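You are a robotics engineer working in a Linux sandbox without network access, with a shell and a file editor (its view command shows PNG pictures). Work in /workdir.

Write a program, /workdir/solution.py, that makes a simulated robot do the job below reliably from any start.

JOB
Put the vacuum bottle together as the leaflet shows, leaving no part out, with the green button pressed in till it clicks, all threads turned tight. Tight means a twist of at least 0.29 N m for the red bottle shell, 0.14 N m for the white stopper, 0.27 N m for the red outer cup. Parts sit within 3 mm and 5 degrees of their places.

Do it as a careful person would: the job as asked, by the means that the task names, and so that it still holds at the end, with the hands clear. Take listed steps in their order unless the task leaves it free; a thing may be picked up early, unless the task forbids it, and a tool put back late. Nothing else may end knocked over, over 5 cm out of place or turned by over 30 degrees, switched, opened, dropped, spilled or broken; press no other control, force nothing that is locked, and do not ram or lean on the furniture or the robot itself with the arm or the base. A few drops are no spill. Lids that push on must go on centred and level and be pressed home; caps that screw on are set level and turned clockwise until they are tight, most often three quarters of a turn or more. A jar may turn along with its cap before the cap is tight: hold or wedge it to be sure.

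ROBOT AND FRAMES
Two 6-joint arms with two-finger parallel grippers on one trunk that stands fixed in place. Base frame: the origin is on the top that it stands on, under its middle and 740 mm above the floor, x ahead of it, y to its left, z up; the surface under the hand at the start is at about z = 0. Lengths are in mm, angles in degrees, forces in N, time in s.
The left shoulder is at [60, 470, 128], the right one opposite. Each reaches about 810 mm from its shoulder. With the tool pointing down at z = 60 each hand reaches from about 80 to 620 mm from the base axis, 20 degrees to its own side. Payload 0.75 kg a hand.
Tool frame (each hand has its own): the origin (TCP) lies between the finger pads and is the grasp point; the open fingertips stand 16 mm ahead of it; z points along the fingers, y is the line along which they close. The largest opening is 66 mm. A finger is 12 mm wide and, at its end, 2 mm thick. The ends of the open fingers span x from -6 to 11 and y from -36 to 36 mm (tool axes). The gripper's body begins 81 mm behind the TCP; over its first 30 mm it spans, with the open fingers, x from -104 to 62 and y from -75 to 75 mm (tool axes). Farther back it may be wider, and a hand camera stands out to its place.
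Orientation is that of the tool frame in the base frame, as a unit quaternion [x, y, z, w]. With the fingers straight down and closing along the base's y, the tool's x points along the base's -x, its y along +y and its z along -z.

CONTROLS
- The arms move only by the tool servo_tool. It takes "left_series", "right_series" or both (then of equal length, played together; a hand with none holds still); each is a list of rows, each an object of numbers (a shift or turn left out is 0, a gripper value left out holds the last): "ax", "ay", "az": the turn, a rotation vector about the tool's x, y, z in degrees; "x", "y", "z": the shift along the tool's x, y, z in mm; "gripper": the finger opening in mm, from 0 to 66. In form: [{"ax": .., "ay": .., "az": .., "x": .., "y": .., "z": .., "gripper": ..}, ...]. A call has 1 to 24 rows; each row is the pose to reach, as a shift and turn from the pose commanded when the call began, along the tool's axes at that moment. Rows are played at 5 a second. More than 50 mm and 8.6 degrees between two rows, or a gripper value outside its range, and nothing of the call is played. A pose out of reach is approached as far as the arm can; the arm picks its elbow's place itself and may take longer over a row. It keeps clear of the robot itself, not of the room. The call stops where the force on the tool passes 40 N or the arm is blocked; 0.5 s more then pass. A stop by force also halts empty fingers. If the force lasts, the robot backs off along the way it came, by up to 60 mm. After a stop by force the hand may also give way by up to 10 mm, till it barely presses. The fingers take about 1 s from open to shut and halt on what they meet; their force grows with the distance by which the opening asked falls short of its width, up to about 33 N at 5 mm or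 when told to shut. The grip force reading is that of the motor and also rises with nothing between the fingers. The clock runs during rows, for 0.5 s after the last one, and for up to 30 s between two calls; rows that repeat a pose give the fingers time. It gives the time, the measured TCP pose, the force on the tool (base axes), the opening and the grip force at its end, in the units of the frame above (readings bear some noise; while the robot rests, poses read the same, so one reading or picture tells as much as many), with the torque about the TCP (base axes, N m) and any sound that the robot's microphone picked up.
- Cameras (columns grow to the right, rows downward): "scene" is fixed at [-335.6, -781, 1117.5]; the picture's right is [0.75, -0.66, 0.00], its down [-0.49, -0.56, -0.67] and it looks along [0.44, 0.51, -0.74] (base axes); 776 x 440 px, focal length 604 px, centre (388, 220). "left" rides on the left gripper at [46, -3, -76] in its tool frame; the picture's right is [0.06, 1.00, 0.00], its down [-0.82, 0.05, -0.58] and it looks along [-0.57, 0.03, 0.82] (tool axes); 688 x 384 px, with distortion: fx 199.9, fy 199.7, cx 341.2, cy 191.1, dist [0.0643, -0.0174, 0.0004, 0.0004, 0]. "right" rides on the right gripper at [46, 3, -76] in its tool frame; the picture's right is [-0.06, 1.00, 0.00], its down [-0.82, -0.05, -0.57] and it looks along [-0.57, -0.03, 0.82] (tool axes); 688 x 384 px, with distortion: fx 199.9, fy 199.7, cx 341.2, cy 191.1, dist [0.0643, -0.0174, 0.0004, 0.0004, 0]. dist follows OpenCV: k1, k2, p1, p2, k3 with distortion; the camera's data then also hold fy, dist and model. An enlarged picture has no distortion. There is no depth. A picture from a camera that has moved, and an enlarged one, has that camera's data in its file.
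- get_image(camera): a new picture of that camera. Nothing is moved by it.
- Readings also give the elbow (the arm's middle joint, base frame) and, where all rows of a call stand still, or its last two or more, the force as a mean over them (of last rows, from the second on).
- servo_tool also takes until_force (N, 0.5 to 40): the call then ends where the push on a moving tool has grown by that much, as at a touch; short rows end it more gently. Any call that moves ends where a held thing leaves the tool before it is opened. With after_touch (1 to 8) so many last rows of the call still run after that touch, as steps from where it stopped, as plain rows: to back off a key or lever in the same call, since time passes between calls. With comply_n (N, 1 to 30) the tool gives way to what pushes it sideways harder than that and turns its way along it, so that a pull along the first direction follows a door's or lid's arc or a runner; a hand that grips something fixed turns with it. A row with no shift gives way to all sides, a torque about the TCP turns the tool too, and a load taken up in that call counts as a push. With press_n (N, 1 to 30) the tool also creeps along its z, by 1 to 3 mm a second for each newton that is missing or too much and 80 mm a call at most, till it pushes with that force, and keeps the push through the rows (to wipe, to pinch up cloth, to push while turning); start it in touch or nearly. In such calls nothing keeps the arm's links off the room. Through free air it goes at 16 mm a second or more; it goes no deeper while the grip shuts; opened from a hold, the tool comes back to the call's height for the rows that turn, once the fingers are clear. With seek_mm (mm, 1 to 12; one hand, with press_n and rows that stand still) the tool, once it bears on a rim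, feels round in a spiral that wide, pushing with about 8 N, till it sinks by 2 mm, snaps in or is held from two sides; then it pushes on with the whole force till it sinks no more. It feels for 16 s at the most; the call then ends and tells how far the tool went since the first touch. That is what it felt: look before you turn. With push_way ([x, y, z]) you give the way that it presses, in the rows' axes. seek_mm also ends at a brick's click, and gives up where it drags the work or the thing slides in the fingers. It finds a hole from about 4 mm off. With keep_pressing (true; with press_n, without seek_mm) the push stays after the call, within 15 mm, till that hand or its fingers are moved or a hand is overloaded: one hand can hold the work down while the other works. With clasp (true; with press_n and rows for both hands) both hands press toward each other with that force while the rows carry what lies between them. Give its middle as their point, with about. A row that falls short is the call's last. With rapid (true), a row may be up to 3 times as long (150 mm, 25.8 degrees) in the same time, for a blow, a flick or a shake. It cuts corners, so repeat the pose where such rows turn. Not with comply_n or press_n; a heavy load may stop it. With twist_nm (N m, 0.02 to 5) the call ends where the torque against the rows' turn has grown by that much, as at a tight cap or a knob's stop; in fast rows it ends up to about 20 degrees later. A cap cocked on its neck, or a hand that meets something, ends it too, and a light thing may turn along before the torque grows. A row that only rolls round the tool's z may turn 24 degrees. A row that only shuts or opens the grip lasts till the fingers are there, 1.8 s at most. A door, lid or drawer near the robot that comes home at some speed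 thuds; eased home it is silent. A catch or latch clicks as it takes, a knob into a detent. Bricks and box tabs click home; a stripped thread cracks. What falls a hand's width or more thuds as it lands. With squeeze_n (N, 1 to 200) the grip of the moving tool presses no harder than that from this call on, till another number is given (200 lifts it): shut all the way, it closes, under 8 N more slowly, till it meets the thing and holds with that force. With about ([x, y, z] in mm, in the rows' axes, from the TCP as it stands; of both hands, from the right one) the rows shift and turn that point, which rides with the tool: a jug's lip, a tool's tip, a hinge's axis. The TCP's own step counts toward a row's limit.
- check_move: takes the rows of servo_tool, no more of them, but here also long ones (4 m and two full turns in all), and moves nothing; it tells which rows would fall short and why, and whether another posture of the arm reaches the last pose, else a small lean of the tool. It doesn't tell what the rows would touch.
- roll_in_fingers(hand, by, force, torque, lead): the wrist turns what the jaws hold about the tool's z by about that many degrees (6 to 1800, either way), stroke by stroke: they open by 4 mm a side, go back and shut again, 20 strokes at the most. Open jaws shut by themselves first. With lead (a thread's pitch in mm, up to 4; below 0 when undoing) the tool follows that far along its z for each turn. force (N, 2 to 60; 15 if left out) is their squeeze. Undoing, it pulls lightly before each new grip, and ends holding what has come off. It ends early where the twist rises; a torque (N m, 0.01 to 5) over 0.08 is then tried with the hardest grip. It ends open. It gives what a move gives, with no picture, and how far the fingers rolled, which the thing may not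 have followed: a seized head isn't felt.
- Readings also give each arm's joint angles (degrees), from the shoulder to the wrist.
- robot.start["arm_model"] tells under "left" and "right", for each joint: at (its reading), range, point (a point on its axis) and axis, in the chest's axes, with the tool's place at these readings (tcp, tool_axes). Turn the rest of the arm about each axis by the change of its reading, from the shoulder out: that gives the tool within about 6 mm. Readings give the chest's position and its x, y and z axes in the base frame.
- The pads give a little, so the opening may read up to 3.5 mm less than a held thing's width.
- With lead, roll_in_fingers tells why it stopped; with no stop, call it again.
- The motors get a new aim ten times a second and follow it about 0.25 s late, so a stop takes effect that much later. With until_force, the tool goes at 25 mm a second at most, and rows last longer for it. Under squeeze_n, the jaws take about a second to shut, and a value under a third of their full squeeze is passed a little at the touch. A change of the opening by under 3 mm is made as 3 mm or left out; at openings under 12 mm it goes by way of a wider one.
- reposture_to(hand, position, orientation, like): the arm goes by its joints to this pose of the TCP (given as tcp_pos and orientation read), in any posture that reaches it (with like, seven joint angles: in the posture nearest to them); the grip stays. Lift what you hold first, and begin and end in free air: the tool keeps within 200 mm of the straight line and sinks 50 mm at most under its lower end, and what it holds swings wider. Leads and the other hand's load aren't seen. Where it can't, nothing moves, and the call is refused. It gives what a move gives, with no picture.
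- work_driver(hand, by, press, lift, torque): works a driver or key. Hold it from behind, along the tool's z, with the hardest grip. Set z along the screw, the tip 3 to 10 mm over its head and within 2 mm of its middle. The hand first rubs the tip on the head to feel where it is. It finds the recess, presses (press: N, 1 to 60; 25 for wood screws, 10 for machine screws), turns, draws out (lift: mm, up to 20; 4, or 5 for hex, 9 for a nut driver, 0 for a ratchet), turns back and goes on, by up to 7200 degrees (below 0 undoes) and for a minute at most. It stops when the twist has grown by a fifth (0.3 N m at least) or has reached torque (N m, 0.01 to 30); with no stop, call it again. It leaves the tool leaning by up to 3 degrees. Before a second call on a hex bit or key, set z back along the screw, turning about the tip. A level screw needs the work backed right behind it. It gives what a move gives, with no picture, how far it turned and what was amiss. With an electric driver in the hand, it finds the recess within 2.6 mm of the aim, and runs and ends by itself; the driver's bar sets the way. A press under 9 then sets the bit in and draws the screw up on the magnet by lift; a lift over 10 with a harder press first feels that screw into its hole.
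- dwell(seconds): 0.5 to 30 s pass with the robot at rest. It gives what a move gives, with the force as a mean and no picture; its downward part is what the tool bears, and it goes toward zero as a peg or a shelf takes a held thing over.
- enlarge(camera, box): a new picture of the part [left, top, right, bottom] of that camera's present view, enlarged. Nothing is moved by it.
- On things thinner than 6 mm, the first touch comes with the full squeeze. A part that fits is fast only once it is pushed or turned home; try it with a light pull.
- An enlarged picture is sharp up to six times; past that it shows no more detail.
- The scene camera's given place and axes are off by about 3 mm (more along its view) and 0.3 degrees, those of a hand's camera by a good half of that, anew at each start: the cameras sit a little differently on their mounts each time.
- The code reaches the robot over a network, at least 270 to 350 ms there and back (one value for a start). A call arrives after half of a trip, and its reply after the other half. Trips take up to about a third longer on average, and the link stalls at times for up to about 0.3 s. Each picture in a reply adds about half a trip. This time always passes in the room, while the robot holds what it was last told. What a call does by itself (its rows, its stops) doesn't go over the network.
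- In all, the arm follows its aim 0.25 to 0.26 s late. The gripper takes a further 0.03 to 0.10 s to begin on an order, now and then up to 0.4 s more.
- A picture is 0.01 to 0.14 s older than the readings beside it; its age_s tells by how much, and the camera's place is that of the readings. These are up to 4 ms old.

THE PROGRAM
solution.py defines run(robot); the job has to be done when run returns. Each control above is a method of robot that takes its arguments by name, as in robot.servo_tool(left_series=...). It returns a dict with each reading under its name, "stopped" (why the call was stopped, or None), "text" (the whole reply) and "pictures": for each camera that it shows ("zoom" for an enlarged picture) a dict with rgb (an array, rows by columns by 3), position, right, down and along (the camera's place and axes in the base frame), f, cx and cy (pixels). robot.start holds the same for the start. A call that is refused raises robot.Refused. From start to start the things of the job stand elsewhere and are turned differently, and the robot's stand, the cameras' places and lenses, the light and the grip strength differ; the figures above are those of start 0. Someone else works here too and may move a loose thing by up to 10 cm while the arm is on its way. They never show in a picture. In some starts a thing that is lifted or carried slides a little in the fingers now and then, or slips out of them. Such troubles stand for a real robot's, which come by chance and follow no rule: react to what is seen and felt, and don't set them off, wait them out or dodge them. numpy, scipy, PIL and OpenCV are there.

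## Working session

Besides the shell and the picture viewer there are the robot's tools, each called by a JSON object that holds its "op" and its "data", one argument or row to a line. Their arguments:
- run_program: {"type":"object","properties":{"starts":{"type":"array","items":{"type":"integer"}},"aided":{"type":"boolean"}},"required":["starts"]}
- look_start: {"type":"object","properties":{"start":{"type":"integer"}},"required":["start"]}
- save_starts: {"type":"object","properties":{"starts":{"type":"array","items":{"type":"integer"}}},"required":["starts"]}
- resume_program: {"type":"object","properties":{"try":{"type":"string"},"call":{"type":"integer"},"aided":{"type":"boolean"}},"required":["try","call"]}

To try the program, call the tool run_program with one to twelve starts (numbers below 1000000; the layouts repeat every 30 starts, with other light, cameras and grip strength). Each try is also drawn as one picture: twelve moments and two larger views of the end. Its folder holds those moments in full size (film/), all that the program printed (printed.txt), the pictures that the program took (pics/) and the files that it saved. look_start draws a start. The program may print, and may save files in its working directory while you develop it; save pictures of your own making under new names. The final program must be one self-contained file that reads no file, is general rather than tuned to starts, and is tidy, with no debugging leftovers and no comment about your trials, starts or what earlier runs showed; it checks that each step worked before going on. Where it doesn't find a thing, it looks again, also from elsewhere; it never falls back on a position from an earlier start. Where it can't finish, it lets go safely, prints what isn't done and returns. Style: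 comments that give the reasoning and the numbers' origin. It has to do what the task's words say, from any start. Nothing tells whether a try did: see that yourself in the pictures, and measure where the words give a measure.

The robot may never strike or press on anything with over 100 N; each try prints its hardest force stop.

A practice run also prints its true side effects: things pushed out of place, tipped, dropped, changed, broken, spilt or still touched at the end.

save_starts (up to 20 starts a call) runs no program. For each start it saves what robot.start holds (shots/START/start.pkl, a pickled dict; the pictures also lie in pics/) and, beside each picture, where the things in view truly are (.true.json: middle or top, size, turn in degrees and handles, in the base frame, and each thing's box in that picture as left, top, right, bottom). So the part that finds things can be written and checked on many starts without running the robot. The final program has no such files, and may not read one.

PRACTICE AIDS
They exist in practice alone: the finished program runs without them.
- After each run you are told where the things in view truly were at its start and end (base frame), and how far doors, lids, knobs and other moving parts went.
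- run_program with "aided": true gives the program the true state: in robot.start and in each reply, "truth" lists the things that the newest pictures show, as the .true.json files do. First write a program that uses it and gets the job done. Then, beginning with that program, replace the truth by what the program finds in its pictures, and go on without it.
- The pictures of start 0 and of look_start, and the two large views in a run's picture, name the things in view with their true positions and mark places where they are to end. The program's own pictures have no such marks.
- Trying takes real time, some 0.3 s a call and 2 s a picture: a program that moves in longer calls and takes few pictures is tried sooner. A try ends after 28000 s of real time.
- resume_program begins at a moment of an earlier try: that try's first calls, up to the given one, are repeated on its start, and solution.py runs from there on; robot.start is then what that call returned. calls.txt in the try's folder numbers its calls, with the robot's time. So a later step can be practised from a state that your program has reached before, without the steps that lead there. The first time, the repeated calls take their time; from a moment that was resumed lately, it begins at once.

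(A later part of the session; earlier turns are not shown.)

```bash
        """best_station() as a function of the way to take a part: (side, lean, reverse)."""
        return functools.cache(lambda side, lean, reverse: self.best_station(
            side, name, GRIPS[name].pose(lean * DEG, reverse), opening, pose, rise))

    def cheapest(self, name, take, put, inverted=False):
        """The best way to take a part at one of two stations and put it at the other: (cost, side, grasp)."""
        best = (np.inf, None, None)
        leans = [sign * lean for lean in ((135, 120) if inverted else range(0, 91, 15)) for sign in (1, -1)]
        for lean, side, reverse in itertools.product(dict.fromkeys(leans), SIDES, {False, any(GRIPS[name].offset)}):
            cost = 0 if inverted else (lean / 30) ** 2
            for station in (take, put):
                if cost < best[0]:
                    cost += station(side, lean, reverse)[0]
            if cost < best[0]:
                best = (cost, side, take(side, lean, reverse)[1])
        return best

    def resting_places(self, name):
        """Free places on the board to set a part down and take it anew: upright first, then lying."""
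        board, part = self.belief.locate('board'), PARTS[name]
        others = self.belief.body_pieces(['board', name]) + [(NESTS, board)]
        spots = carry(board, floor_grid((-140, -360), (100, 361), 40).reshape(-1, 3) + EZ * BOARD_TOP)
        room = np.array([clearance(spot + np.outer([5, 40], EZ), others) - part.radius for spot in spots]).clip(None, 45)
        wanted = (self.belief.centre(name) + 2 * self.belief.centre('foot')) / 3
        chosen = []
        for spot in spots[np.argsort(length(spots - wanted) - 5 * room)]:
            if len(chosen) < 6 and all(length(spot - taken) > 75 for taken in chosen):
                chosen.append(spot)
        for group in rests(name)[:2]:
            places = [shift(spot) @ pose for spot in chosen for pose in group[::2]]
            yield [place for place in places if clearance(carry(place, part.skin), others) > 12]

    def aside(self, side):
        """The resting posture in which an arm hides the least of the board from the scene camera."""
        into = inverse(self.belief.locate('scene camera'))
        spots = carry(into @ self.belief.locate('board'), floor_grid((-220, -450), (200, 451), 30).reshape(-1, 3))
        pieces, options = self.obstacles(side, with_other_arm=False), []
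        for yaw, (shoulder, elbow, pitch) in itertools.product(
                (-5, 10, 25) if side == 'left' else (-30, -55, -80, -105, -130), FOLDED):
            joints = np.array([yaw, shoulder, elbow, 0, pitch, 0]) * DEG
            arm = [(shape, into @ pose) for shape, pose in arm_pieces(side, joints, FULL_OPENING)]
            if self.gap(side, joints, FULL_OPENING, pieces) > 35 and clearance(np.zeros((1, 3)), arm) > 60:
                options.append((1 - unhidden(spots, arm).mean() + 0.03 * abs(joints[0]), joints))
        return min(options, key=lambda option: option[0])[1]

    def route(self''')
s=s.replace('''BACK_OFF = 45''','''FOLDED = [(-35, 120, 85), (-55, 125, 90), (-10, 100, 85)]  # shoulder, elbow, pitch: the fingers pass over all parts
BACK_OFF = 45''')
s=s.replace('''        lifts = sorted(itertools.product((0, 12, 25, 45), repeat=2), key=sum)
''','''        # While a part is missing it may stand anywhere, so only the high ways are taken.
        lifts = (0, 12, 25, 45) if all(map(self.belief.knows, PARTS)) else (25, 45)
        lifts = sorted(itertools.product(lifts, repeat=2), key=sum)
''')
s=s.replace("Grip(59, 18, 62)","Grip(59, 24, 62)")
open(p,'w').write(s)
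E
cat > src/80_job.py <<'E'
# ---------------------------------------------------------------------------------------------
# Handling single parts.

class Hands:
    # Postures from which a hand's camera overlooks the table: (side, yaw, shoulder, elbow, pitch).
    LOOKOUTS = [('right', 30, -20, 90, 95), ('right', 0, -10, 80, 105), ('right', 60, -10, 80, 100),
                ('right', 25, -45, 115, 110), ('right', 75, -45, 115, 110), ('right', -15, -45, 115, 110),
                ('left', -40, -20, 90, 95), ('left', -10, -10, 80, 105), ('left', -65, -10, 80, 100),
                ('left', -35, -45, 115, 110), ('left', -80, -45, 115, 110)]

    def __init__(self, robot):
        self.belief = Belief(robot.start)
        self.arms = Arms(robot, self.belief)
        self.eyes = Eyes(self.arms, self.belief)
        self.planner = Planner(self.belief)
        self.parking = {}
        self.gripped = {}  # the opening at which each hand came to hold something

    def go(self, side, joints, opening=None):
        held = next((name for name in PARTS if self.belief.holder(name) == side), None)
        stations = self.planner.route(side, joints, opening or self.belief.opening[side], held)
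        if stations is None:
            raise Setback('there is no free way')
        self.arms.travel(side, stations, 0.8 if held else 1, opening=opening)

    def park(self, *sides):
        for side in sides:
            if abs(self.belief.true_joints(side) - self.parking[side]).max() > 8 * DEG:
                self.go(side, self.parking[side], FULL_OPENING)

    def withdraw(self, side):
        """Draws open fingers away from what lies between them: backward, or sideways at the arm's full stretch."""
        hand, pieces = self.belief.locate(side), self.planner.obstacles(side) + self.planner.floor()
        options = []
        for way in ((0, 0, -BACK_OFF), (0, 0, -BACK_OFF / 2), (55, 0, -15), (-55, 0, -15), (55, 0, 0), (-55, 0, 0)):
            joints = joints_for(side, hand @ shift(way))
            if leeway(joints) > -2 * DEG:
                options.append((self.planner.gap(side, joints, self.belief.opening[side], pieces), way))
        for gap, way in options:
            if gap > min(8, max(options)[0] - 1):
                return self.arms.line(side, hand @ shift(way))

    def reach(self, name, side, grasp):
        """Brings the open fingers round a part, with a look from afar and two from close by."""
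        belief, arms, eyes = self.belief, self.arms, self.eyes
        planned = belief.locate(name)

        def goal(back):
            if not belief.knows(name):
                raise Setback('it is no longer where it was')
            pose = belief.locate(name)
            if (length(twist_between(planned, pose, PARTS[name].centre)[:3]) > 15
                    or angle_between(planned[:3, 2], pose[:3, 2]) > 15 * DEG):
                raise Setback('it lies otherwise than was thought')
            if name != 'ring':  # a round part's turn about its own axis means nothing
                pose = shift(pose[:3, 3] - planned[:3, 3]) @ swing(planned[:3, 2], pose[:3, 2], planned[:3, 3]) @ planned
            return pose @ grasp @ shift(-EZ * back)

        def confirm():
            if name not in eyes.look(side, np.r_[eyes.skin(name), carry(belief.locate(side), FINGERTIP[None])], 2):
                if not belief.knows(name) or belief.tint(eyes.view, name)[1] < 0.2:
                    belief.forget(name)

        self.park(other(side))
        self.go(side, joints_for(side, goal(BACK_OFF)), GRIPS[name].opening)
        eyes.look(side)
        if eyes.missing():
            eyes.scan(side)
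        goal(0)
        eyes.examine(side, name)
        near = min(BACK_OFF, max(0, 16 - carry(inverse(grasp), PARTS[name].skin)[:, 2].min()) + 6)
        arms.line(side, goal(near))
        confirm()
        arms.settle(side, goal(near), tolerance=1, slack=3)
        arms.line(side, goal(0), 8)
        confirm()
        arms.settle(side, goal(0), tolerance=1, slack=1.2)
        if length(twist_between(belief.locate(side), goal(0), FINGERTIP)[:3]) > 4:
            raise Setback('the fingers did not get round it')

    def seize(self, name, side):
        """Shuts the fingers slowly: a quick grip would shoot a round part out of them."""
        grip = GRIPS[name]
        width = self.arms.grip(side, *np.arange(min(self.belief.opening[side], grip.opening), grip.shut, -3.1), grip.shut)
        log('GRIP', name, width)
        self.gripped[side] = width
        if not max(grip.width - 5, 1) < width < grip.width + 3:
            raise Setback('the fingers did not close on it')

    def loosen_grip(self, name, side):
        self.arms.follow(side, [self.belief.true_joints(side)], learn=False)  # takes the strain off the arm
        self.arms.grip(side, *(GRIPS[name].width + np.array([3, 6, 10])))
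        self.gripped.pop(side, None)

    def check_hold(self, name, side, points=None, magnify=2):
        """Looks how a part sits in the fingers; it may have slid, or slipped out."""
        belief = self.belief
        belief.loosen(name, spread(0.7, 1))
        seen = name in self.eyes.look(side, points, magnify)
        log('HOLD', name, seen, belief.opening[side], belief.tint(self.eyes.view, name))
        if belief.opening[side] < self.gripped[side] - 1.8 and not seen or not seen and belief.tint(self.eyes.view, name)[1] < 0.1:
            belief.forget(name)
            raise Setback('it slipped out of the fingers')

    def pick(self, name, side, grasp, rise):
        belief = self.belief
        self.reach(name, side, grasp)
        self.seize(name, side)
        belief.attach(name, side)
        belief.loosen(name, spread(1.5, 2))
        self.arms.line(side, shift(EZ * rise) @ belief.locate(side), 8)
        self.check_hold(name, side, self.eyes.skin(name))

    def aligned(self, name, side, target):
        """The hand's pose, near its present one, that puts the held part on the target's axis."""
        hand, part = self.belief.locate(side), self.belief.locate(name)
        if name == 'ring':
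            return target @ inverse(part) @ hand
        return shift(target[:3, 3] - part[:3, 3]) @ swing(part[:3, 2], target[:3, 2], part[:3, 3]) @ hand

    def hover(self, name, side, target):
        """Lines the held part up with a target, which is a function because each look may correct it."""
        belief = self.belief
        for round_number in range(4):
            goal, point = self.aligned(name, side, target()), belief.relative(name, side)[:3, 3]
            miss = twist_between(belief.locate(side), goal, point)
            log('MISS', miss[:3], miss[3:] / DEG, 'sd', np.sqrt(np.diag(belief.doubt(name, 'foot')))[:3])
            self.arms.settle(side, goal, point, slack=2.5)
            if round_number and length(miss[:2]) < 1:
                break
            self.check_hold(name, side, self.eyes.skin(name, *belief.stack()[-2:]), 3)

    def sink(self, name, side, target, height, force=0, stride=8):
        """Lowers the held part along the vertical of a target, in strides so that no great force
        builds up, until it is at a height over it or bears on something. Returns its height."""
        def level():
            return self.belief.locate(name)[2, 3] - target[2, 3]

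        push = 0
        while True:
            before = level()
            goal = max(height, before - stride)
            path = self.arms.straight(side, self.aligned(name, side, shift(EZ * goal) @ target), 4)
            if self.arms.follow(side, path + path[-1:] * 2, np.r_[np.zeros(len(path)), push / 2, push], learn=False):
                raise Setback('the hand was stopped')
            log('SINK', name, 'to', float(goal), 'F', push, 'got', self.belief.locate(name)[:3, 3] - target[:3, 3])
            if level() < height + 1.2:
                return level()
            if before - level() < max(0.4 * (before - goal), 0.7):
                if push >= force:
                    return level()
                push = min(force, push + 4)

    def let_go(self, name, side, parent):
        belief = self.belief
        self.loosen_grip(name, side)
        belief.attach(name, parent)
        belief.loosen(name, spread(1.5, 2))
        if parent:
            belief.loosen(parent, spread((2, 2, 0), 0))
        self.withdraw(side)

    def set_down(self, name, side, place, grasp):
        self.park(other(side))
        self.go(side, joints_for(side, shift(EZ * 40) @ place @ grasp))
        self.check_hold(name, side)
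        self.arms.line(side, self.aligned(name, side, shift(EZ * 12) @ place), 8)
        self.check_hold(name, side)
        self.arms.settle(side, self.aligned(name, side, shift(EZ * 8) @ place), slack=2.5)
        self.sink(name, side, place, -3, 2, 5)
        self.let_go(name, side, None)
        self.eyes.look(side)

    def bear_down(self, side, pose, most, home):
        """Pushes the hand straight down from a pose, harder whenever it sticks, until it bears with the most
        force or something clicks. Returns how far it sank; home is how far it is meant to."""
        arms, force, sunk = self.arms, 4, pose[2, 3] - self.belief.locate(side)[2, 3]
        while True:
            goal = shift(-EZ * (sunk + np.clip(home - sunk, 0, 3))) @ pose
            stopped = arms.follow(side, [joints_for(side, goal)] * 2, force, learn=False)
            before, sunk = sunk, pose[2, 3] - self.belief.locate(side)[2, 3]
            log('PUSH', force, 'sunk', sunk, 'off', (self.belief.locate(side) - pose)[:2, 3], 'F', arms.reply[side + '_force'], arms.sounds[-1])
            if stopped or 'snap' in arms.sounds[-1] or sunk > home + 6 or force >= most and sunk - before < 0.7:
                return sunk
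            if sunk - before < 1.5:
                force = min(most, force + 5)


# ---------------------------------------------------------------------------------------------
# The job.

class Fit:
    """How a part goes on, in heights over its seat: where it has to thread into a narrow place, where the
    fingers let go of it, and whether it then bears on the stack or is still free."""

    def __init__(self, gates, release=0, bears=True):
        self.gates, self.release, self.bears = gates, release, bears


# The threads are 6 mm long. The gasket sticks on the neck's tip. The bumper has to be let go where the
# finger inside it comes near the shell's shoulder, and slides on from there.
FITS = {
    'cushion': Fit([12]), 'liner': Fit([14]), 'gasket': Fit([21.6], 17.6, False), 'shell': Fit([155, 16], 6),
    'bumper': Fit([172], 110, False), 'ring': Fit([37, 25], 2, False), 'strainer': Fit([34]), 'stopper': Fit([18], 6),
    'button': Fit([5], 2, False), 'inner cup': Fit([39, 30]), 'outer cup': Fit([61, 17], 6),
}
# The twist that the job asks for in N m, and the push in N that keeps the foot from turning along.
THREADS = {'shell': (0.29, 10), 'stopper': (0.14, 6), 'outer cup': (0.27, 6)}


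class Job(Hands):
    TRIES = 8  # for each part

    def __init__(self, robot):
        super().__init__(robot)
        self.done = ['foot']

    def seat(self, name):
        """Where a part belongs; the ring's eye points to the right, as in the leaflet's top view."""
        base = {'liner': 'cushion', 'gasket': 'liner'}.get(name, 'foot')
        if not self.belief.knows(base):
            raise Setback('the bottle is no longer where it was')
        return shift(carry(self.belief.locate(base), EZ * (PARTS[name].seat - PARTS[base].seat))) @ turn(-EZ * 92 * DEG)

    def misfit(self, name):
        """How far a part is off its seat: sideways, upward and by tilt."""
        pose, seat = self.belief.locate(name), self.seat(name)
        offset = carry(pose, PARTS[name].centre) - carry(seat, PARTS[name].centre)
        return length(offset[:2]), offset[2], angle_between(pose[:3, 2], EZ)

    def entry(self, name):
        """How far above its seat a part is well clear of the stack."""
        return max(PARTS[n].seat + PARTS[n].height for n in self.done) - PARTS[name].seat + 20

    def on_seat(self, name):
        """Whether a part lies where the fingers are meant to leave it, or lower."""
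        if self.belief.bodies[name].parent != 'foot':
            return False
        sideways, height, tilt = self.misfit(name)
        log('ON SEAT?', name, sideways, height, tilt / DEG)
        return sideways < 4 and height < FITS[name].release + 4.5 and tilt < (15 if name == 'gasket' else 7) * DEG

    # ----- finding

    def begin(self):
        if not self.eyes.find_board():
            for side in SIDES:
                self.arms.travel(side, [np.r_[0, FOLDED[0][:2], 0, FOLDED[0][2], 0] * DEG])
            if not self.eyes.find_board():
                raise Setback('the board was not found')
        self.parking = {side: self.planner.aside(side) for side in SIDES}
        log('PARKING', [q / DEG for q in self.parking.values()])

    def find_all(self, name):
        """Brings the belief up to date before a part is fetched; what the scene camera misses, the hands look for."""
        belief, eyes = self.belief, self.eyes

        def scan_stack(camera):
            if name in eyes.missing() and belief.knows('foot') and name in self.handled:
                eyes.seek_on_stack(camera, name, np.arange(0, self.entry(name) - 10, 10))

        self.park(*SIDES)
        scan_stack('scene')
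        eyes.survey()
        for side, yaw, shoulder, elbow, pitch in self.LOOKOUTS:
            if not eyes.missing():
                break
            log('LOOKOUT', side, yaw, eyes.missing())
            self.park(other(side))
            self.go(side, np.array([yaw, shoulder, elbow, 0, pitch, 0]) * DEG, FULL_OPENING)
            eyes.scan(side)
            scan_stack(side)
        if not (belief.knows(name) and belief.knows('foot')):
            raise Setback('it was not found')

    # ----- bringing a part to its seat

    def seat_stations(self, name):
        release = FITS[name].release
        return self.planner.stations(name, GRIPS[name].width + 6, shift(EZ * release) @ self.seat(name),
                                     self.entry(name) - release)

    def best_stopover(self, name, arrival):
        """The place on the board from which a part is best taken on; arrival(place) is (cost, ...) of getting there."""
        planner, seat, best = self.planner, self.seat_stations(name), (np.inf, None, None)
        for lying, places in enumerate(planner.resting_places(name)):
            for place in places:
                way = arrival(place)
                if way[0] < best[0]:
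                    onward = planner.cheapest(name, planner.stations(name, GRIPS[name].opening, place, 40), seat)[0]
                    cost = way[0] + min(onward, 25 + 10 * lying)  # a further stopover may still help
                    if cost < best[0]:
                        best = (cost, place, way)
            if best[0] < 20:
                break
        return best

    def fetch(self, name):
        """Picks a part up, for its seat if one grasp will do for both ends. Returns whether it does."""
        planner, grip, source = self.planner, GRIPS[name], self.belief.locate(name)
        sideways, height, tilt = self.misfit(name)
        rise = max(40, self.entry(name) - height) if sideways < 20 else 40
        take, inverted = planner.stations(name, grip.opening, source, rise), tilt > 130 * DEG
        cost, side, grasp = planner.cheapest(name, take, self.seat_stations(name), inverted)
        log('PLAN', name, cost, side)
        direct = cost < 16
        if not direct:
            total, _, way = self.best_stopover(name, lambda place: planner.cheapest(
                name, take, planner.stations(name, grip.width + 6, place, 40), inverted))
            log('STOPOVER', total, way and way[:2])
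            direct = cost < total + 4
            if not direct and way is None:
                raise Setback('no hand can get at it')
            side, grasp = (side, grasp) if direct else way[1:]
        self.handled.add(name)
        self.pick(name, side, grasp, rise)
        return direct

    def stop_over(self, name):
        """Sets the held part down where another grasp, or the other hand, can take it."""
        side = self.belief.holder(name)
        base = inverse(self.belief.relative(name, side))
        cost, place, way = self.best_stopover(
            name, lambda place: self.planner.best_station(side, name, base, GRIPS[name].width + 6, place, 40))
        log('SET DOWN', cost, place is not None and place[:3, 2:].T)
        if way is None:
            raise Setback('there is no place to set it down')
        self.set_down(name, side, place, way[1])

    def put_on(self, name):
        """Takes the held part to its seat and lets it go there."""
        belief, fit, side = self.belief, FITS[name], self.belief.holder(name)
        base = inverse(belief.relative(name, side))
        for release in fit.release + np.array([0, 1.5, 3]):  # a deep grip has to let go a little earlier
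            cost, grasp = self.planner.best_station(side, name, base, GRIPS[name].width + 6,
                                                    shift(EZ * release) @ self.seat(name), self.entry(name) - release)
            if grasp is not None:
                break
        else:
            return self.stop_over(name)
        log('HOVER', name, cost, release)
        self.park(other(side))
        self.go(side, joints_for(side, shift(EZ * self.entry(name)) @ self.seat(name) @ grasp))
        belief.loosen(name, spread(1, 1.5))
        belief.loosen('foot', spread((2, 2, 0), 0))
        self.check_hold(name, side)
        self.eyes.look('scene', self.eyes.skin(name, *self.done))
        for gate in fit.gates:
            self.thread_in(name, side, gate, max(gate - 8, release))
        height = self.sink(name, side, self.seat(name), release - 3 * fit.bears, 8 * fit.bears)
        if height > release + 4.5:
            raise Setback('it does not go down to its seat')
        self.let_go(name, side, 'foot')
        if name == 'bumper':
            self.eyes.seek_on_stack(side, name, np.arange(0, 130, 10))
        self.inspect(name, side)

    def thread_in(self, name, side, gate, below):
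        """Lowers the held part past a narrow place; where it catches, it is lifted and tried again a little aside."""
        if self.misfit(name)[1] > gate + 50:
            self.sink(name, side, self.seat(name), gate + 15, stride=20)
        for offset in ((0, 0), (0, 0), (1.5, 0), (-1.5, 0), (0, 1.5), (0, -1.5)):
            def target(height=gate + 5):
                return shift((*offset, height)) @ self.seat(name)

            self.hover(name, side, target)
            if self.sink(name, side, target(0), below, 4) < below + 3.5:
                return
            self.arms.line(side, shift(EZ * 8) @ self.belief.locate(side), 4)
            self.belief.loosen(name, spread(1.5, 2))
            self.belief.loosen('foot', spread((1.5, 1.5, 0), 0))
        raise Setback('it catches on the rim')

    def inspect(self, name, side):
        """Looks at a part on the stack with the hand's camera, and with the scene's once that hand is out of the way."""
        seen = []
        for camera in (side, 'scene'):
            if self.belief.knows(name):
                seen += self.eyes.look(camera, self.eyes.skin(name, *self.done), 6 if camera == 'scene' else 2)
            self.park(side)
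        if name not in seen:
            self.belief.forget(name)
            raise Setback('it is not seen on the bottle')

    # ----- making it fast

    def press(self, name, opening, most, offset=0):
        """Pushes a part down with the fingertips, over its axis or at an offset from it."""
        belief, arms, height = self.belief, self.arms, self.misfit(name)[1]
        best = (np.inf,)
        for lean, side in itertools.product((0, 15, -15, 30, -30, 45, -45), SIDES):
            cost = (lean / 20) ** 2
            if cost < best[0]:
                more, grasp = self.planner.best_station(side, name, pressing_pose((offset, 0, PARTS[name].height), lean * DEG),
                                                        opening, self.seat(name), height + 30)
                if cost + more < best[0]:
                    best = (cost + more, side, grasp, lean)
        log('PRESS', name, best[0], best[1:2], best[3:])
        if len(best) == 1:
            raise Setback('no hand can press it')
        side, grasp = best[1:3]

        def above(gap):
            if not belief.knows(name):
                raise Setback('it is no longer where it was')
            return shift(belief.locate(name)[:3, 3] - self.seat(name)[:3, 3] + EZ * gap) @ self.seat(name) @ grasp

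        self.park(other(side))
        self.go(side, joints_for(side, above(30)), opening)
        self.eyes.look(side)
        arms.line(side, above(5), 6)
        self.eyes.look(side, self.eyes.skin(name), 3)
        arms.settle(side, above(4), slack=2.5)
        start, height = above(0), self.misfit(name)[1]
        arms.line(side, start, 3, learn=False)
        sunk = self.bear_down(side, start, most, height)
        arms.follow(side, [belief.true_joints(side)], learn=False)
        arms.line(side, shift(EZ * 30) @ start, 6)
        belief.put(name, shift(EZ * (PARTS[name].seat + max(0, height - sunk))), spread((1, 1, 3), 3), 'foot')
        self.inspect(name, side)

    def screw(self, name):
        """Turns a part that sits on its thread clockwise, stroke by stroke, until it is tight."""
        belief, arms, grip = self.belief, self.arms, GRIPS[name]
        side = min(SIDES, key=lambda side: length(belief.centre('foot') - SHOULDER[side]))
        belief.assume(name, 'foot', self.upright(name, self.misfit(name)[1]), spread((0.7, 0.7, 50), (0.7, 0.7, 50)))
        # Near its full stretch the arm can stand over the bottle, but has to come in leaning.
        stations = self.planner.stations(name, grip.opening, belief.locate(name), 0)
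        lean = min((0, 15, -15, 30, -30), key=lambda lean: stations(side, lean, False)[0] + (lean / 20) ** 2)
        cost, grasp = stations(side, lean, False)
        log('SCREW', name, side, lean, cost)
        if grasp is None:
            raise Setback('no hand can get at it')
        self.reach(name, side, grasp)
        grasp = grasp @ inverse(grip.pose(lean * DEG)) @ grip.pose(0)
        arms.line(side, belief.locate(name) @ grasp, 5)
        twists = [0]
        for _ in range(5):  # the threads take two turns, which is a little over two strokes
            self.wind_back(name, side)
            self.seize(name, side)
            tight = self.stroke(name, side, twists)
            self.loosen_grip(name, side)
            if tight:
                break
        self.withdraw(side)
        self.inspect(name, side)
        if not tight:
            raise Setback('it did not get tight')

    def upright(self, name, height):
        """A part's pose on the foot's axis at a height over its seat, turned about that axis as it is."""
        pose = self.belief.relative(name, 'foot')
        return shift(EZ * (PARTS[name].seat + height)) @ swing(pose[:3, 2], EZ) @ shift(-pose[:3, 3]) @ pose

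    def wind_back(self, name, side):
        """Turns the open fingers round a part to the start of the wrist's range, and centres them by a look."""
        belief, base = self.belief, GRIPS[name].pose(0)

        def hand(spin):
            pose = shift(belief.locate(name)[:3, 3]) @ base
            return turn(EZ * (joints_for(side, pose)[5] - spin), belief.locate(name)[:3, 3]) @ pose

        spins = np.linspace(belief.true_joints(side)[5], -160 * DEG, 41)[1:]
        if self.arms.follow(side, [joints_for(side, hand(spin)) for spin in spins]):
            raise Setback('the hand was stopped')
        belief.loosen('foot', spread((1.5, 1.5, 0), 0))
        self.eyes.look(side, self.eyes.skin(name), 2)
        if not belief.knows(name):
            raise Setback('it is no longer where it was')
        self.arms.settle(side, hand(spins[-1]), PAD, slack=1.5)

    def stroke(self, name, side, twists):
        """One clockwise stroke, with the twists read on the way added to a list. Returns whether it got tight.

        The wrist's own friction adds up to 0.05 N m to the reading and a free thread reads up to 0.10.
        Half as much again as is asked will do; so will a few steps safely over it, where the grip slips first.
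        """
        belief, (asked, push) = self.belief, THREADS[name]
        start, axis, turned = belief.locate(side), belief.locate(name)[:3, 3], 0
        tight = False
        while turned < 320 and not tight:
            step = min(6 if twists[-1] > 0.15 else 20, 320 - turned)
            lowered = shift(EZ * (belief.locate(side)[2, 3] - start[2, 3] - 0.2))
            path = [joints_for(side, lowered @ turn(-EZ * (turned + step * share) * DEG, axis) @ start)
                    for share in (0.25, 0.5, 0.75, 1)]
            if self.arms.follow(side, path, push, learn=False):
                raise Setback('the hand was stopped')
            turned += step
            twists.append(self.arms.twist(side))
            log('TURN', turned, 'M', twists[-1], 'dz', belief.locate(side)[2, 3] - start[2, 3], 'w', belief.opening[side], self.arms.sounds[-1].replace('None', ''))
            tight = twists[-1] > 1.5 * asked + 0.05 or sum(twist > asked + 0.08 for twist in twists) > 5
        height = 0 if tight else max(0, self.misfit(name)[1] - 3 * turned / 360)
        belief.put(name, self.upright(name, height), spread((0.4, 0.4, 2.5), 0.4), 'foot')
        return tight

    def make_fast(self, name):
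        """Screws or presses a part home, and checks by eye that it is."""
        if name in THREADS:
            self.screw(name)
        elif name == 'button':
            heard = len(self.arms.sounds)
            self.press(name, 6, 26)
            if not any('snap' in sound for sound in self.arms.sounds[heard:]):
                raise Setback('it did not click')
        elif name == 'gasket':
            self.press(name, 35.5, 24)  # the fingers slide down on either side of the liner's neck
        elif name == 'bumper' and self.misfit(name)[1] > 2.5:
            self.press(name, 0, 20, 47)
        sideways, height, tilt = self.misfit(name)
        log('SEATED?', name, sideways, height, tilt / DEG)
        if sideways > 3 or height > 3 or tilt > 5 * DEG:
            raise Setback('it is not home')
        play = {'cushion': 0.6, 'liner': 0.8, 'gasket': 1, 'bumper': 0.8, 'ring': 1.2, 'strainer': 1, 'inner cup': 1.2}
        self.belief.assume(name, 'foot', self.upright(name, 0),
                           spread((play.get(name, 0.3),) * 2 + (0.5,), (0.5, 0.5, 50)))

    # ----- the whole

    def advance(self, name):
        """Takes a part from wherever it is to its place."""
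        belief = self.belief
        if not belief.holder(name) and not self.on_seat(name):
            self.find_all(name)
            if not self.on_seat(name) and not self.fetch(name):
                return self.stop_over(name)
        if belief.holder(name):
            self.put_on(name)
        if self.on_seat(name):
            self.make_fast(name)
            self.done.append(name)

    def recover(self, name):
        """Gets the hands out of whatever went wrong; a part that is still held is lifted clear of the stack."""
        belief, arms = self.belief, self.arms
        for side in SIDES:
            try:
                if side in arms.adrift:
                    arms.anchor(side)
                if belief.holder(name) == side:
                    self.check_hold(name, side)
                    sideways, height, _ = self.misfit(name)
                    if sideways < 20 and height < self.entry(name):
                        arms.line(side, shift(EZ * (self.entry(name) - height)) @ belief.locate(side), 8)
                    continue
            except Setback:
                if belief.holder(name) == side:
                    continue
            try:
                if side in self.gripped:
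                    self.loosen_grip(name, side)
                if abs(belief.true_joints(side) - self.parking[side]).max() > 8 * DEG:
                    self.withdraw(side)
                    self.park(side)
            except Setback:
                pass  # the next try plans a new way from here

    def assemble(self):
        self.handled = set()
        tries = dict.fromkeys(PARTS, 0)
        self.begin()
        while len(self.done) < len(PARTS):
            name = list(PARTS)[len(self.done)]
            tries[name] += 1
            if tries[name] > self.TRIES:
                break
            log('STEP', name, tries[name])
            try:
                self.advance(name)
            except Setback as setback:
                log('SETBACK', name, setback)
                print(f'{name}: {setback}')
                self.recover(name)
            # A part that was knocked off again has to be put back, and so has all that came after it.
            self.done = list(itertools.takewhile(self.belief.stack().__contains__, self.done))
        self.park(*SIDES)


def run(robot):
    job = Job(robot)
    try:
        job.assemble()
    except Setback as setback:
        print(setback)
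    left = list(PARTS)[len(job.done):]
    print('Not done: ' + ', '.join(left) if left else 'The bottle is put together.')
E
cat > dev/plan0.py <<'E'
# offline: which grasps/stopovers the planner picks in each layout
import sys; sys.path.insert(0,'/workdir/dev')
from col import *
class R: pass
def full(k):
    T=truth_of(k)
    for d in glob.glob(f'/workdir/runs/028_start{k+30}'):
        for x in pickle.load(open(d+'/data.pkl','rb')):
            for t in x['r'].get('truth') or []: T[t['name']]=t
    return T
Dev.f=open('/dev/null','w')
for k in map(int,sys.argv[1:]):
    r=R();r.start=pickle.load(open(f'/workdir/shots/{k}/start.pkl','rb'));job=Job(r);b=job.belief;Dev.truth=full(k);job.handled=set()
    c=Dev.truth['bottle work board']['centre'];b.put('board',shift([c[0],c[1],0]),spread(.3,.02))
    for n in PARTS:
        if TRUE_NAMES[n] in Dev.truth: b.put(n,true_pose(n),spread(.5,.1))
    b.put('foot',shift([308,c[1],8]),spread(.5,.1))
    for s in SIDES: b.joints[s]=job.planner.aside(s)
    out=[];t0=time.process_time()
    for n in list(PARTS)[1:]:
        txt=n[:4]+':'
        for _ in range(3):
            if not b.knows(n): txt+='?';break
            got={}
            job.pick=lambda name,side,grasp,rise:got.update(side=side,grasp=grasp)
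            try: direct=job.fetch(n)
            except Setback as e: txt+='FAIL';break
            side,grasp=got['side'],got['grasp'];lean=angle_between(-grasp[:3,2],EZ)/DEG;txt+=f'{side[0]}{lean:.0f}'
            if direct:
                cost=job.planner.cheapest(n,job.planner.stations(n,GRIPS[n].opening,b.locate(n),40),job.seat_stations(n))[0]
                if cost>8: txt+=f'({cost:.0f})'
                break
            cost,place,way=job.best_stopover(n,lambda place:job.planner.best_station(side,n,grasp,GRIPS[n].width+6,place,40))
            if way is None: txt+='NOPLACE';break
            b.put(n,place,spread(.5,.1));txt+='>' if place[2,2]>.9 else '>L'
        out.append(txt);b.put(n,shift(EZ*PARTS[n].seat)@turn(-EZ*np.pi/2),spread(.5,.1),'foot');job.done.append(n)
    print(k,f'y{c[1]:.0f}',' '.join(out),f'{time.process_time()-t0:.0f}s',flush=True)
E
(python3 dev/plan0.py $(seq 0 2 29) > /tmp/o1 2>&1 &  python3 dev/plan0.py $(seq 1 2 29) > /tmp/o2 2>&1; wait); sort -n /tmp/o1 /tmp/o2
```

```text
0 y-40 cush:r15 line:r0 gask:r0 shel:l75(10) bump:r0 ring:l0>r15 stra:r15 stop:l30 butt:r15 inne:l30 oute:r15 13s
1 y10 cush:r0 line:r15 gask:r15 shel:l30 bump:r15 ring:l15(8) stra:l30 stop:l15 butt:r15 inne:l15 oute:r30 6s
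2 y-40 cush:r0 line:r0 gask:r0 shel:l45 bump:r0 ring:l15>r15 stra:l30 stop:l30 butt:r15 inne:r15 oute:r15 12s
3 y10 cush:l0 line:r15 gask:r15 shel:l60 bump:r15 ring:l15 stra:l15 stop:l15 butt:r15 inne:r30 oute:r30 5s
4 y60 cush:l0 line:l0 gask:r30 shel:l30 bump:r30 ring:l15 stra:l15 stop:l0 butt:r30 inne:r30 oute:r30 6s
5 y110 cush:l0 line:l30 gask:r30 shel:l90(11) bump:r30 ring:l0 stra:l15 stop:l15 butt:r45 inne:l15 oute:r45 6s
6 y10 cush:r0 line:r15 gask:? shel:l45 bump:r15 ring:l15 stra:l30 stop:l15 butt:r15 inne:l15 oute:r30 5s
7 y60 cush:l0 line:r30 gask:r30 shel:l60 bump:r30 ring:l15 stra:l15 stop:l0 butt:r30 inne:l15 oute:r30 6s
8 y-40 cush:l15 line:r0 gask:r0 shel:l45 bump:r0 ring:l15>r15 stra:r30 stop:l30 butt:r15 inne:r15 oute:r30 12s
9 y-40 cush:r0 line:r0 gask:r0 shel:r60 bump:r0 ring:l0>r15 stra:r30 stop:l30 butt:r15 inne:r15 oute:r15 14s
10 y-40 cush:r0 line:r15 gask:r0 shel:r45(8) bump:r0 ring:l0>r15 stra:l30 stop:l30 butt:FAIL inne:l30 oute:r15 12s
11 y60 cush:l0 line:r30 gask:r30 shel:l90(13) bump:r30 ring:l15 stra:r30 stop:l0 butt:r30 inne:l15 oute:r30 6s
12 y60 cush:l0 line:r30 gask:l30 shel:l75(9) bump:r30 ring:l15 stra:r30 stop:l0 butt:r30 inne:l15 oute:r30 6s
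13 y10 cush:r0 line:r15 gask:r15 shel:l30 bump:r15 ring:l15 stra:r15 stop:l15 butt:r15 inne:l15 oute:r30 5s
14 y-40 cush:r0 line:r0 gask:r0 shel:l45 bump:r0 ring:l0>r15 stra:r15 stop:l30 butt:r15 inne:l30 oute:r15 13s
15 y10 cush:l0 line:r15 gask:r15 shel:l90(12) bump:r15 ring:l15 stra:l30 stop:l15 butt:r15 inne:l15 oute:r30 6s
16 y10 cush:l0 line:r15 gask:r15 shel:l45 bump:r15 ring:l15 stra:l30 stop:l15 butt:r15 inne:l15 oute:r30 4s
17 y-40 cush:r15 line:r0 gask:? shel:r30 bump:r0 ring:l0>r15 stra:r15 stop:l30 butt:r15 inne:r15 oute:r15 13s
18 y10 cush:l0 line:r15 gask:r15 shel:r75(15) bump:r15 ring:l15 stra:r30 stop:l15 butt:r15 inne:l15 oute:r30 7s
19 y-40 cush:r0 line:r0 gask:r0 shel:l90(12) bump:r0 ring:l0>r15 stra:r15 stop:l30 butt:r15 inne:l30 oute:r30 11s
20 y60 cush:l0 line:r30 gask:l30 shel:l30 bump:r30 ring:l15 stra:l15 stop:l0 butt:r30 inne:l15 oute:r30 7s
21 y-40 cush:r0 line:r0 gask:? shel:l60 bump:r0 ring:l0>r15 stra:l30 stop:l30 butt:r15 inne:r15 oute:r15 14s
22 y-40 cush:l15 line:r0 gask:r0 shel:r75(10) bump:r0 ring:l0>r15 stra:r15 stop:l30 butt:FAIL inne:r15 oute:r15 12s
23 y-40 cush:r15 line:r0 gask:r0 shel:l90(14) bump:r0 ring:l0>r15 stra:r15 stop:l30 butt:r15 inne:l30 oute:r15 13s
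24 y10 cush:l0 line:r15 gask:r15 shel:l45 bump:r15 ring:l15 stra:r15 stop:l15 butt:r30 inne:l15 oute:r30 7s
25 y-40 cush:l15 line:r0 gask:r0 shel:l45 bump:r0 ring:l0>r15 stra:r15 stop:l30 butt:r15 inne:l30 oute:r15 12s
26 y-40 cush:r15 line:r0 gask:r0 shel:l90(11) bump:r0 ring:l0>r15 stra:r15 stop:l30 butt:r15 inne:r15 oute:r15 11s
27 y60 cush:l0 line:r30 gask:r30 shel:l90(13) bump:r30 ring:l15 stra:l15 stop:l15 butt:r30 inne:l15 oute:r30 6s
28 y60 cush:l15 line:r30 gask:l30 shel:l60 bump:r30 ring:l15 stra:l15 stop:l0 butt:r30 inne:l15 oute:r30 7s
29 y10 cush:l0 line:r15 gask:r15 shel:l90(10) bump:r15 ring:l15 stra:r15 stop:l15 butt:r15 inne:r30 oute:r30 6s
```

```bash
cd /workdir && ls -la . src dev && wc -l src/*
```

```text
.:
total 128
drwxr-xr-x  8 agent agent  4096 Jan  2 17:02 .
drwxr-xr-x 22 root  root   4096 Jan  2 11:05 ..
drwxr-xr-x  2 agent agent  4096 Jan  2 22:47 dev
drwxr-xr-x  2 agent agent  4096 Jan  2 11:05 pics
drwxr-xr-x 44 agent agent  4096 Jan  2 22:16 runs
drwxr-xr-x 32 agent agent  4096 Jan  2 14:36 shots
-rw-r--r--  1 agent agent 86114 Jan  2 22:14 solution.py
drwxr-xr-x  2 agent agent  4096 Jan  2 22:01 src
drwxr-xr-x  3 agent agent  4096 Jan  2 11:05 start0

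dev:
total 120
drwxr-xr-x 2 agent agent 4096 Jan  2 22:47 .
drwxr-xr-x 8 agent agent 4096 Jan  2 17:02 ..
-rwxr-xr-x 1 agent agent  511 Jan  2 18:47 L
-rwxr-xr-x 1 agent agent  230 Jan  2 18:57 P
-rw-r--r-- 1 agent agent 2487 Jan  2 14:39 base0.py
-rw-r--r-- 1 agent agent  175 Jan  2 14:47 base1.py
-rw-r--r-- 1 agent agent  676 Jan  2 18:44 build.py
-rw-r--r-- 1 agent agent 2409 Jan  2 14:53 camfit.py
-rw-r--r-- 1 agent agent 2268 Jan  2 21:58 col.py
-rw-r--r-- 1 agent agent 1626 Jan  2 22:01 det0.py
-rw-r--r-- 1 agent agent 3417 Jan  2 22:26 det1.py
-rw-r--r-- 1 agent agent 2000 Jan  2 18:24 fake.py
-rw-r--r-- 1 agent agent 3498 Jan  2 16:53 fing.py
-rw-r--r-- 1 agent agent 6052 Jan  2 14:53 geo.py
-rw-r--r-- 1 agent agent 6566 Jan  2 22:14 hooks.py
-rw-r--r-- 1 agent agent 3311 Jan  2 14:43 kin0.py
-rw-r--r-- 1 agent agent  583 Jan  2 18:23 lay.py
-rw-r--r-- 1 agent agent 1759 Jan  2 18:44 lib.py
-rw-r--r-- 1 agent agent  527 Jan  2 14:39 mont.py
-rw-r--r-- 1 agent agent 1994 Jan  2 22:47 plan0.py
-rw-r--r-- 1 agent agent  405 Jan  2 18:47 resume.py
-rw-r--r-- 1 agent agent  675 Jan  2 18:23 seed.py
-rw-r--r-- 1 agent agent 5167 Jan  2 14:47 vis0.py
-rw-r--r-- 1 agent agent  161 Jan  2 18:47 x1.py
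-rw-r--r-- 1 agent agent  902 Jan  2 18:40 x2.py
-rw-r--r-- 1 agent agent 2723 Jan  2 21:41 x3.py
-rw-r--r-- 1 agent agent 1106 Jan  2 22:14 x4.py

src:
total 136
drwxr-xr-x 2 agent agent  4096 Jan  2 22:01 .
drwxr-xr-x 8 agent agent  4096 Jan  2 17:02 ..
-rw-r--r-- 1 agent agent  2811 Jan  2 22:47 10_frames.py
-rw-r--r-- 1 agent agent 11243 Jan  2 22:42 20_shapes.py
-rw-r--r-- 1 agent agent  4616 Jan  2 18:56 30_arm.py
-rw-r--r-- 1 agent agent 12137 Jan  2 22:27 40_view.py
-rw-r--r-- 1 agent agent 10990 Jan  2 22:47 50_belief.py
-rw-r--r-- 1 agent agent  9238 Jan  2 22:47 60_motion.py
-rw-r--r-- 1 agent agent 11388 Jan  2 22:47 65_plan.py
-rw-r--r-- 1 agent agent  9303 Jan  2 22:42 68_search.py
-rw-r--r-- 1 agent agent  9449 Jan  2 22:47 70_eyes.py
-rw-r--r-- 1 agent agent 29371 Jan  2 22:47 80_job.py
    94 src/10_frames.py
   211 src/20_shapes.py
    96 src/30_arm.py
   216 src/40_view.py
   217 src/50_belief.py
   159 src/60_motion.py
   209 src/65_plan.py
   168 src/68_search.py
   180 src/70_eyes.py
   585 src/80_job.py
  2135 total
```

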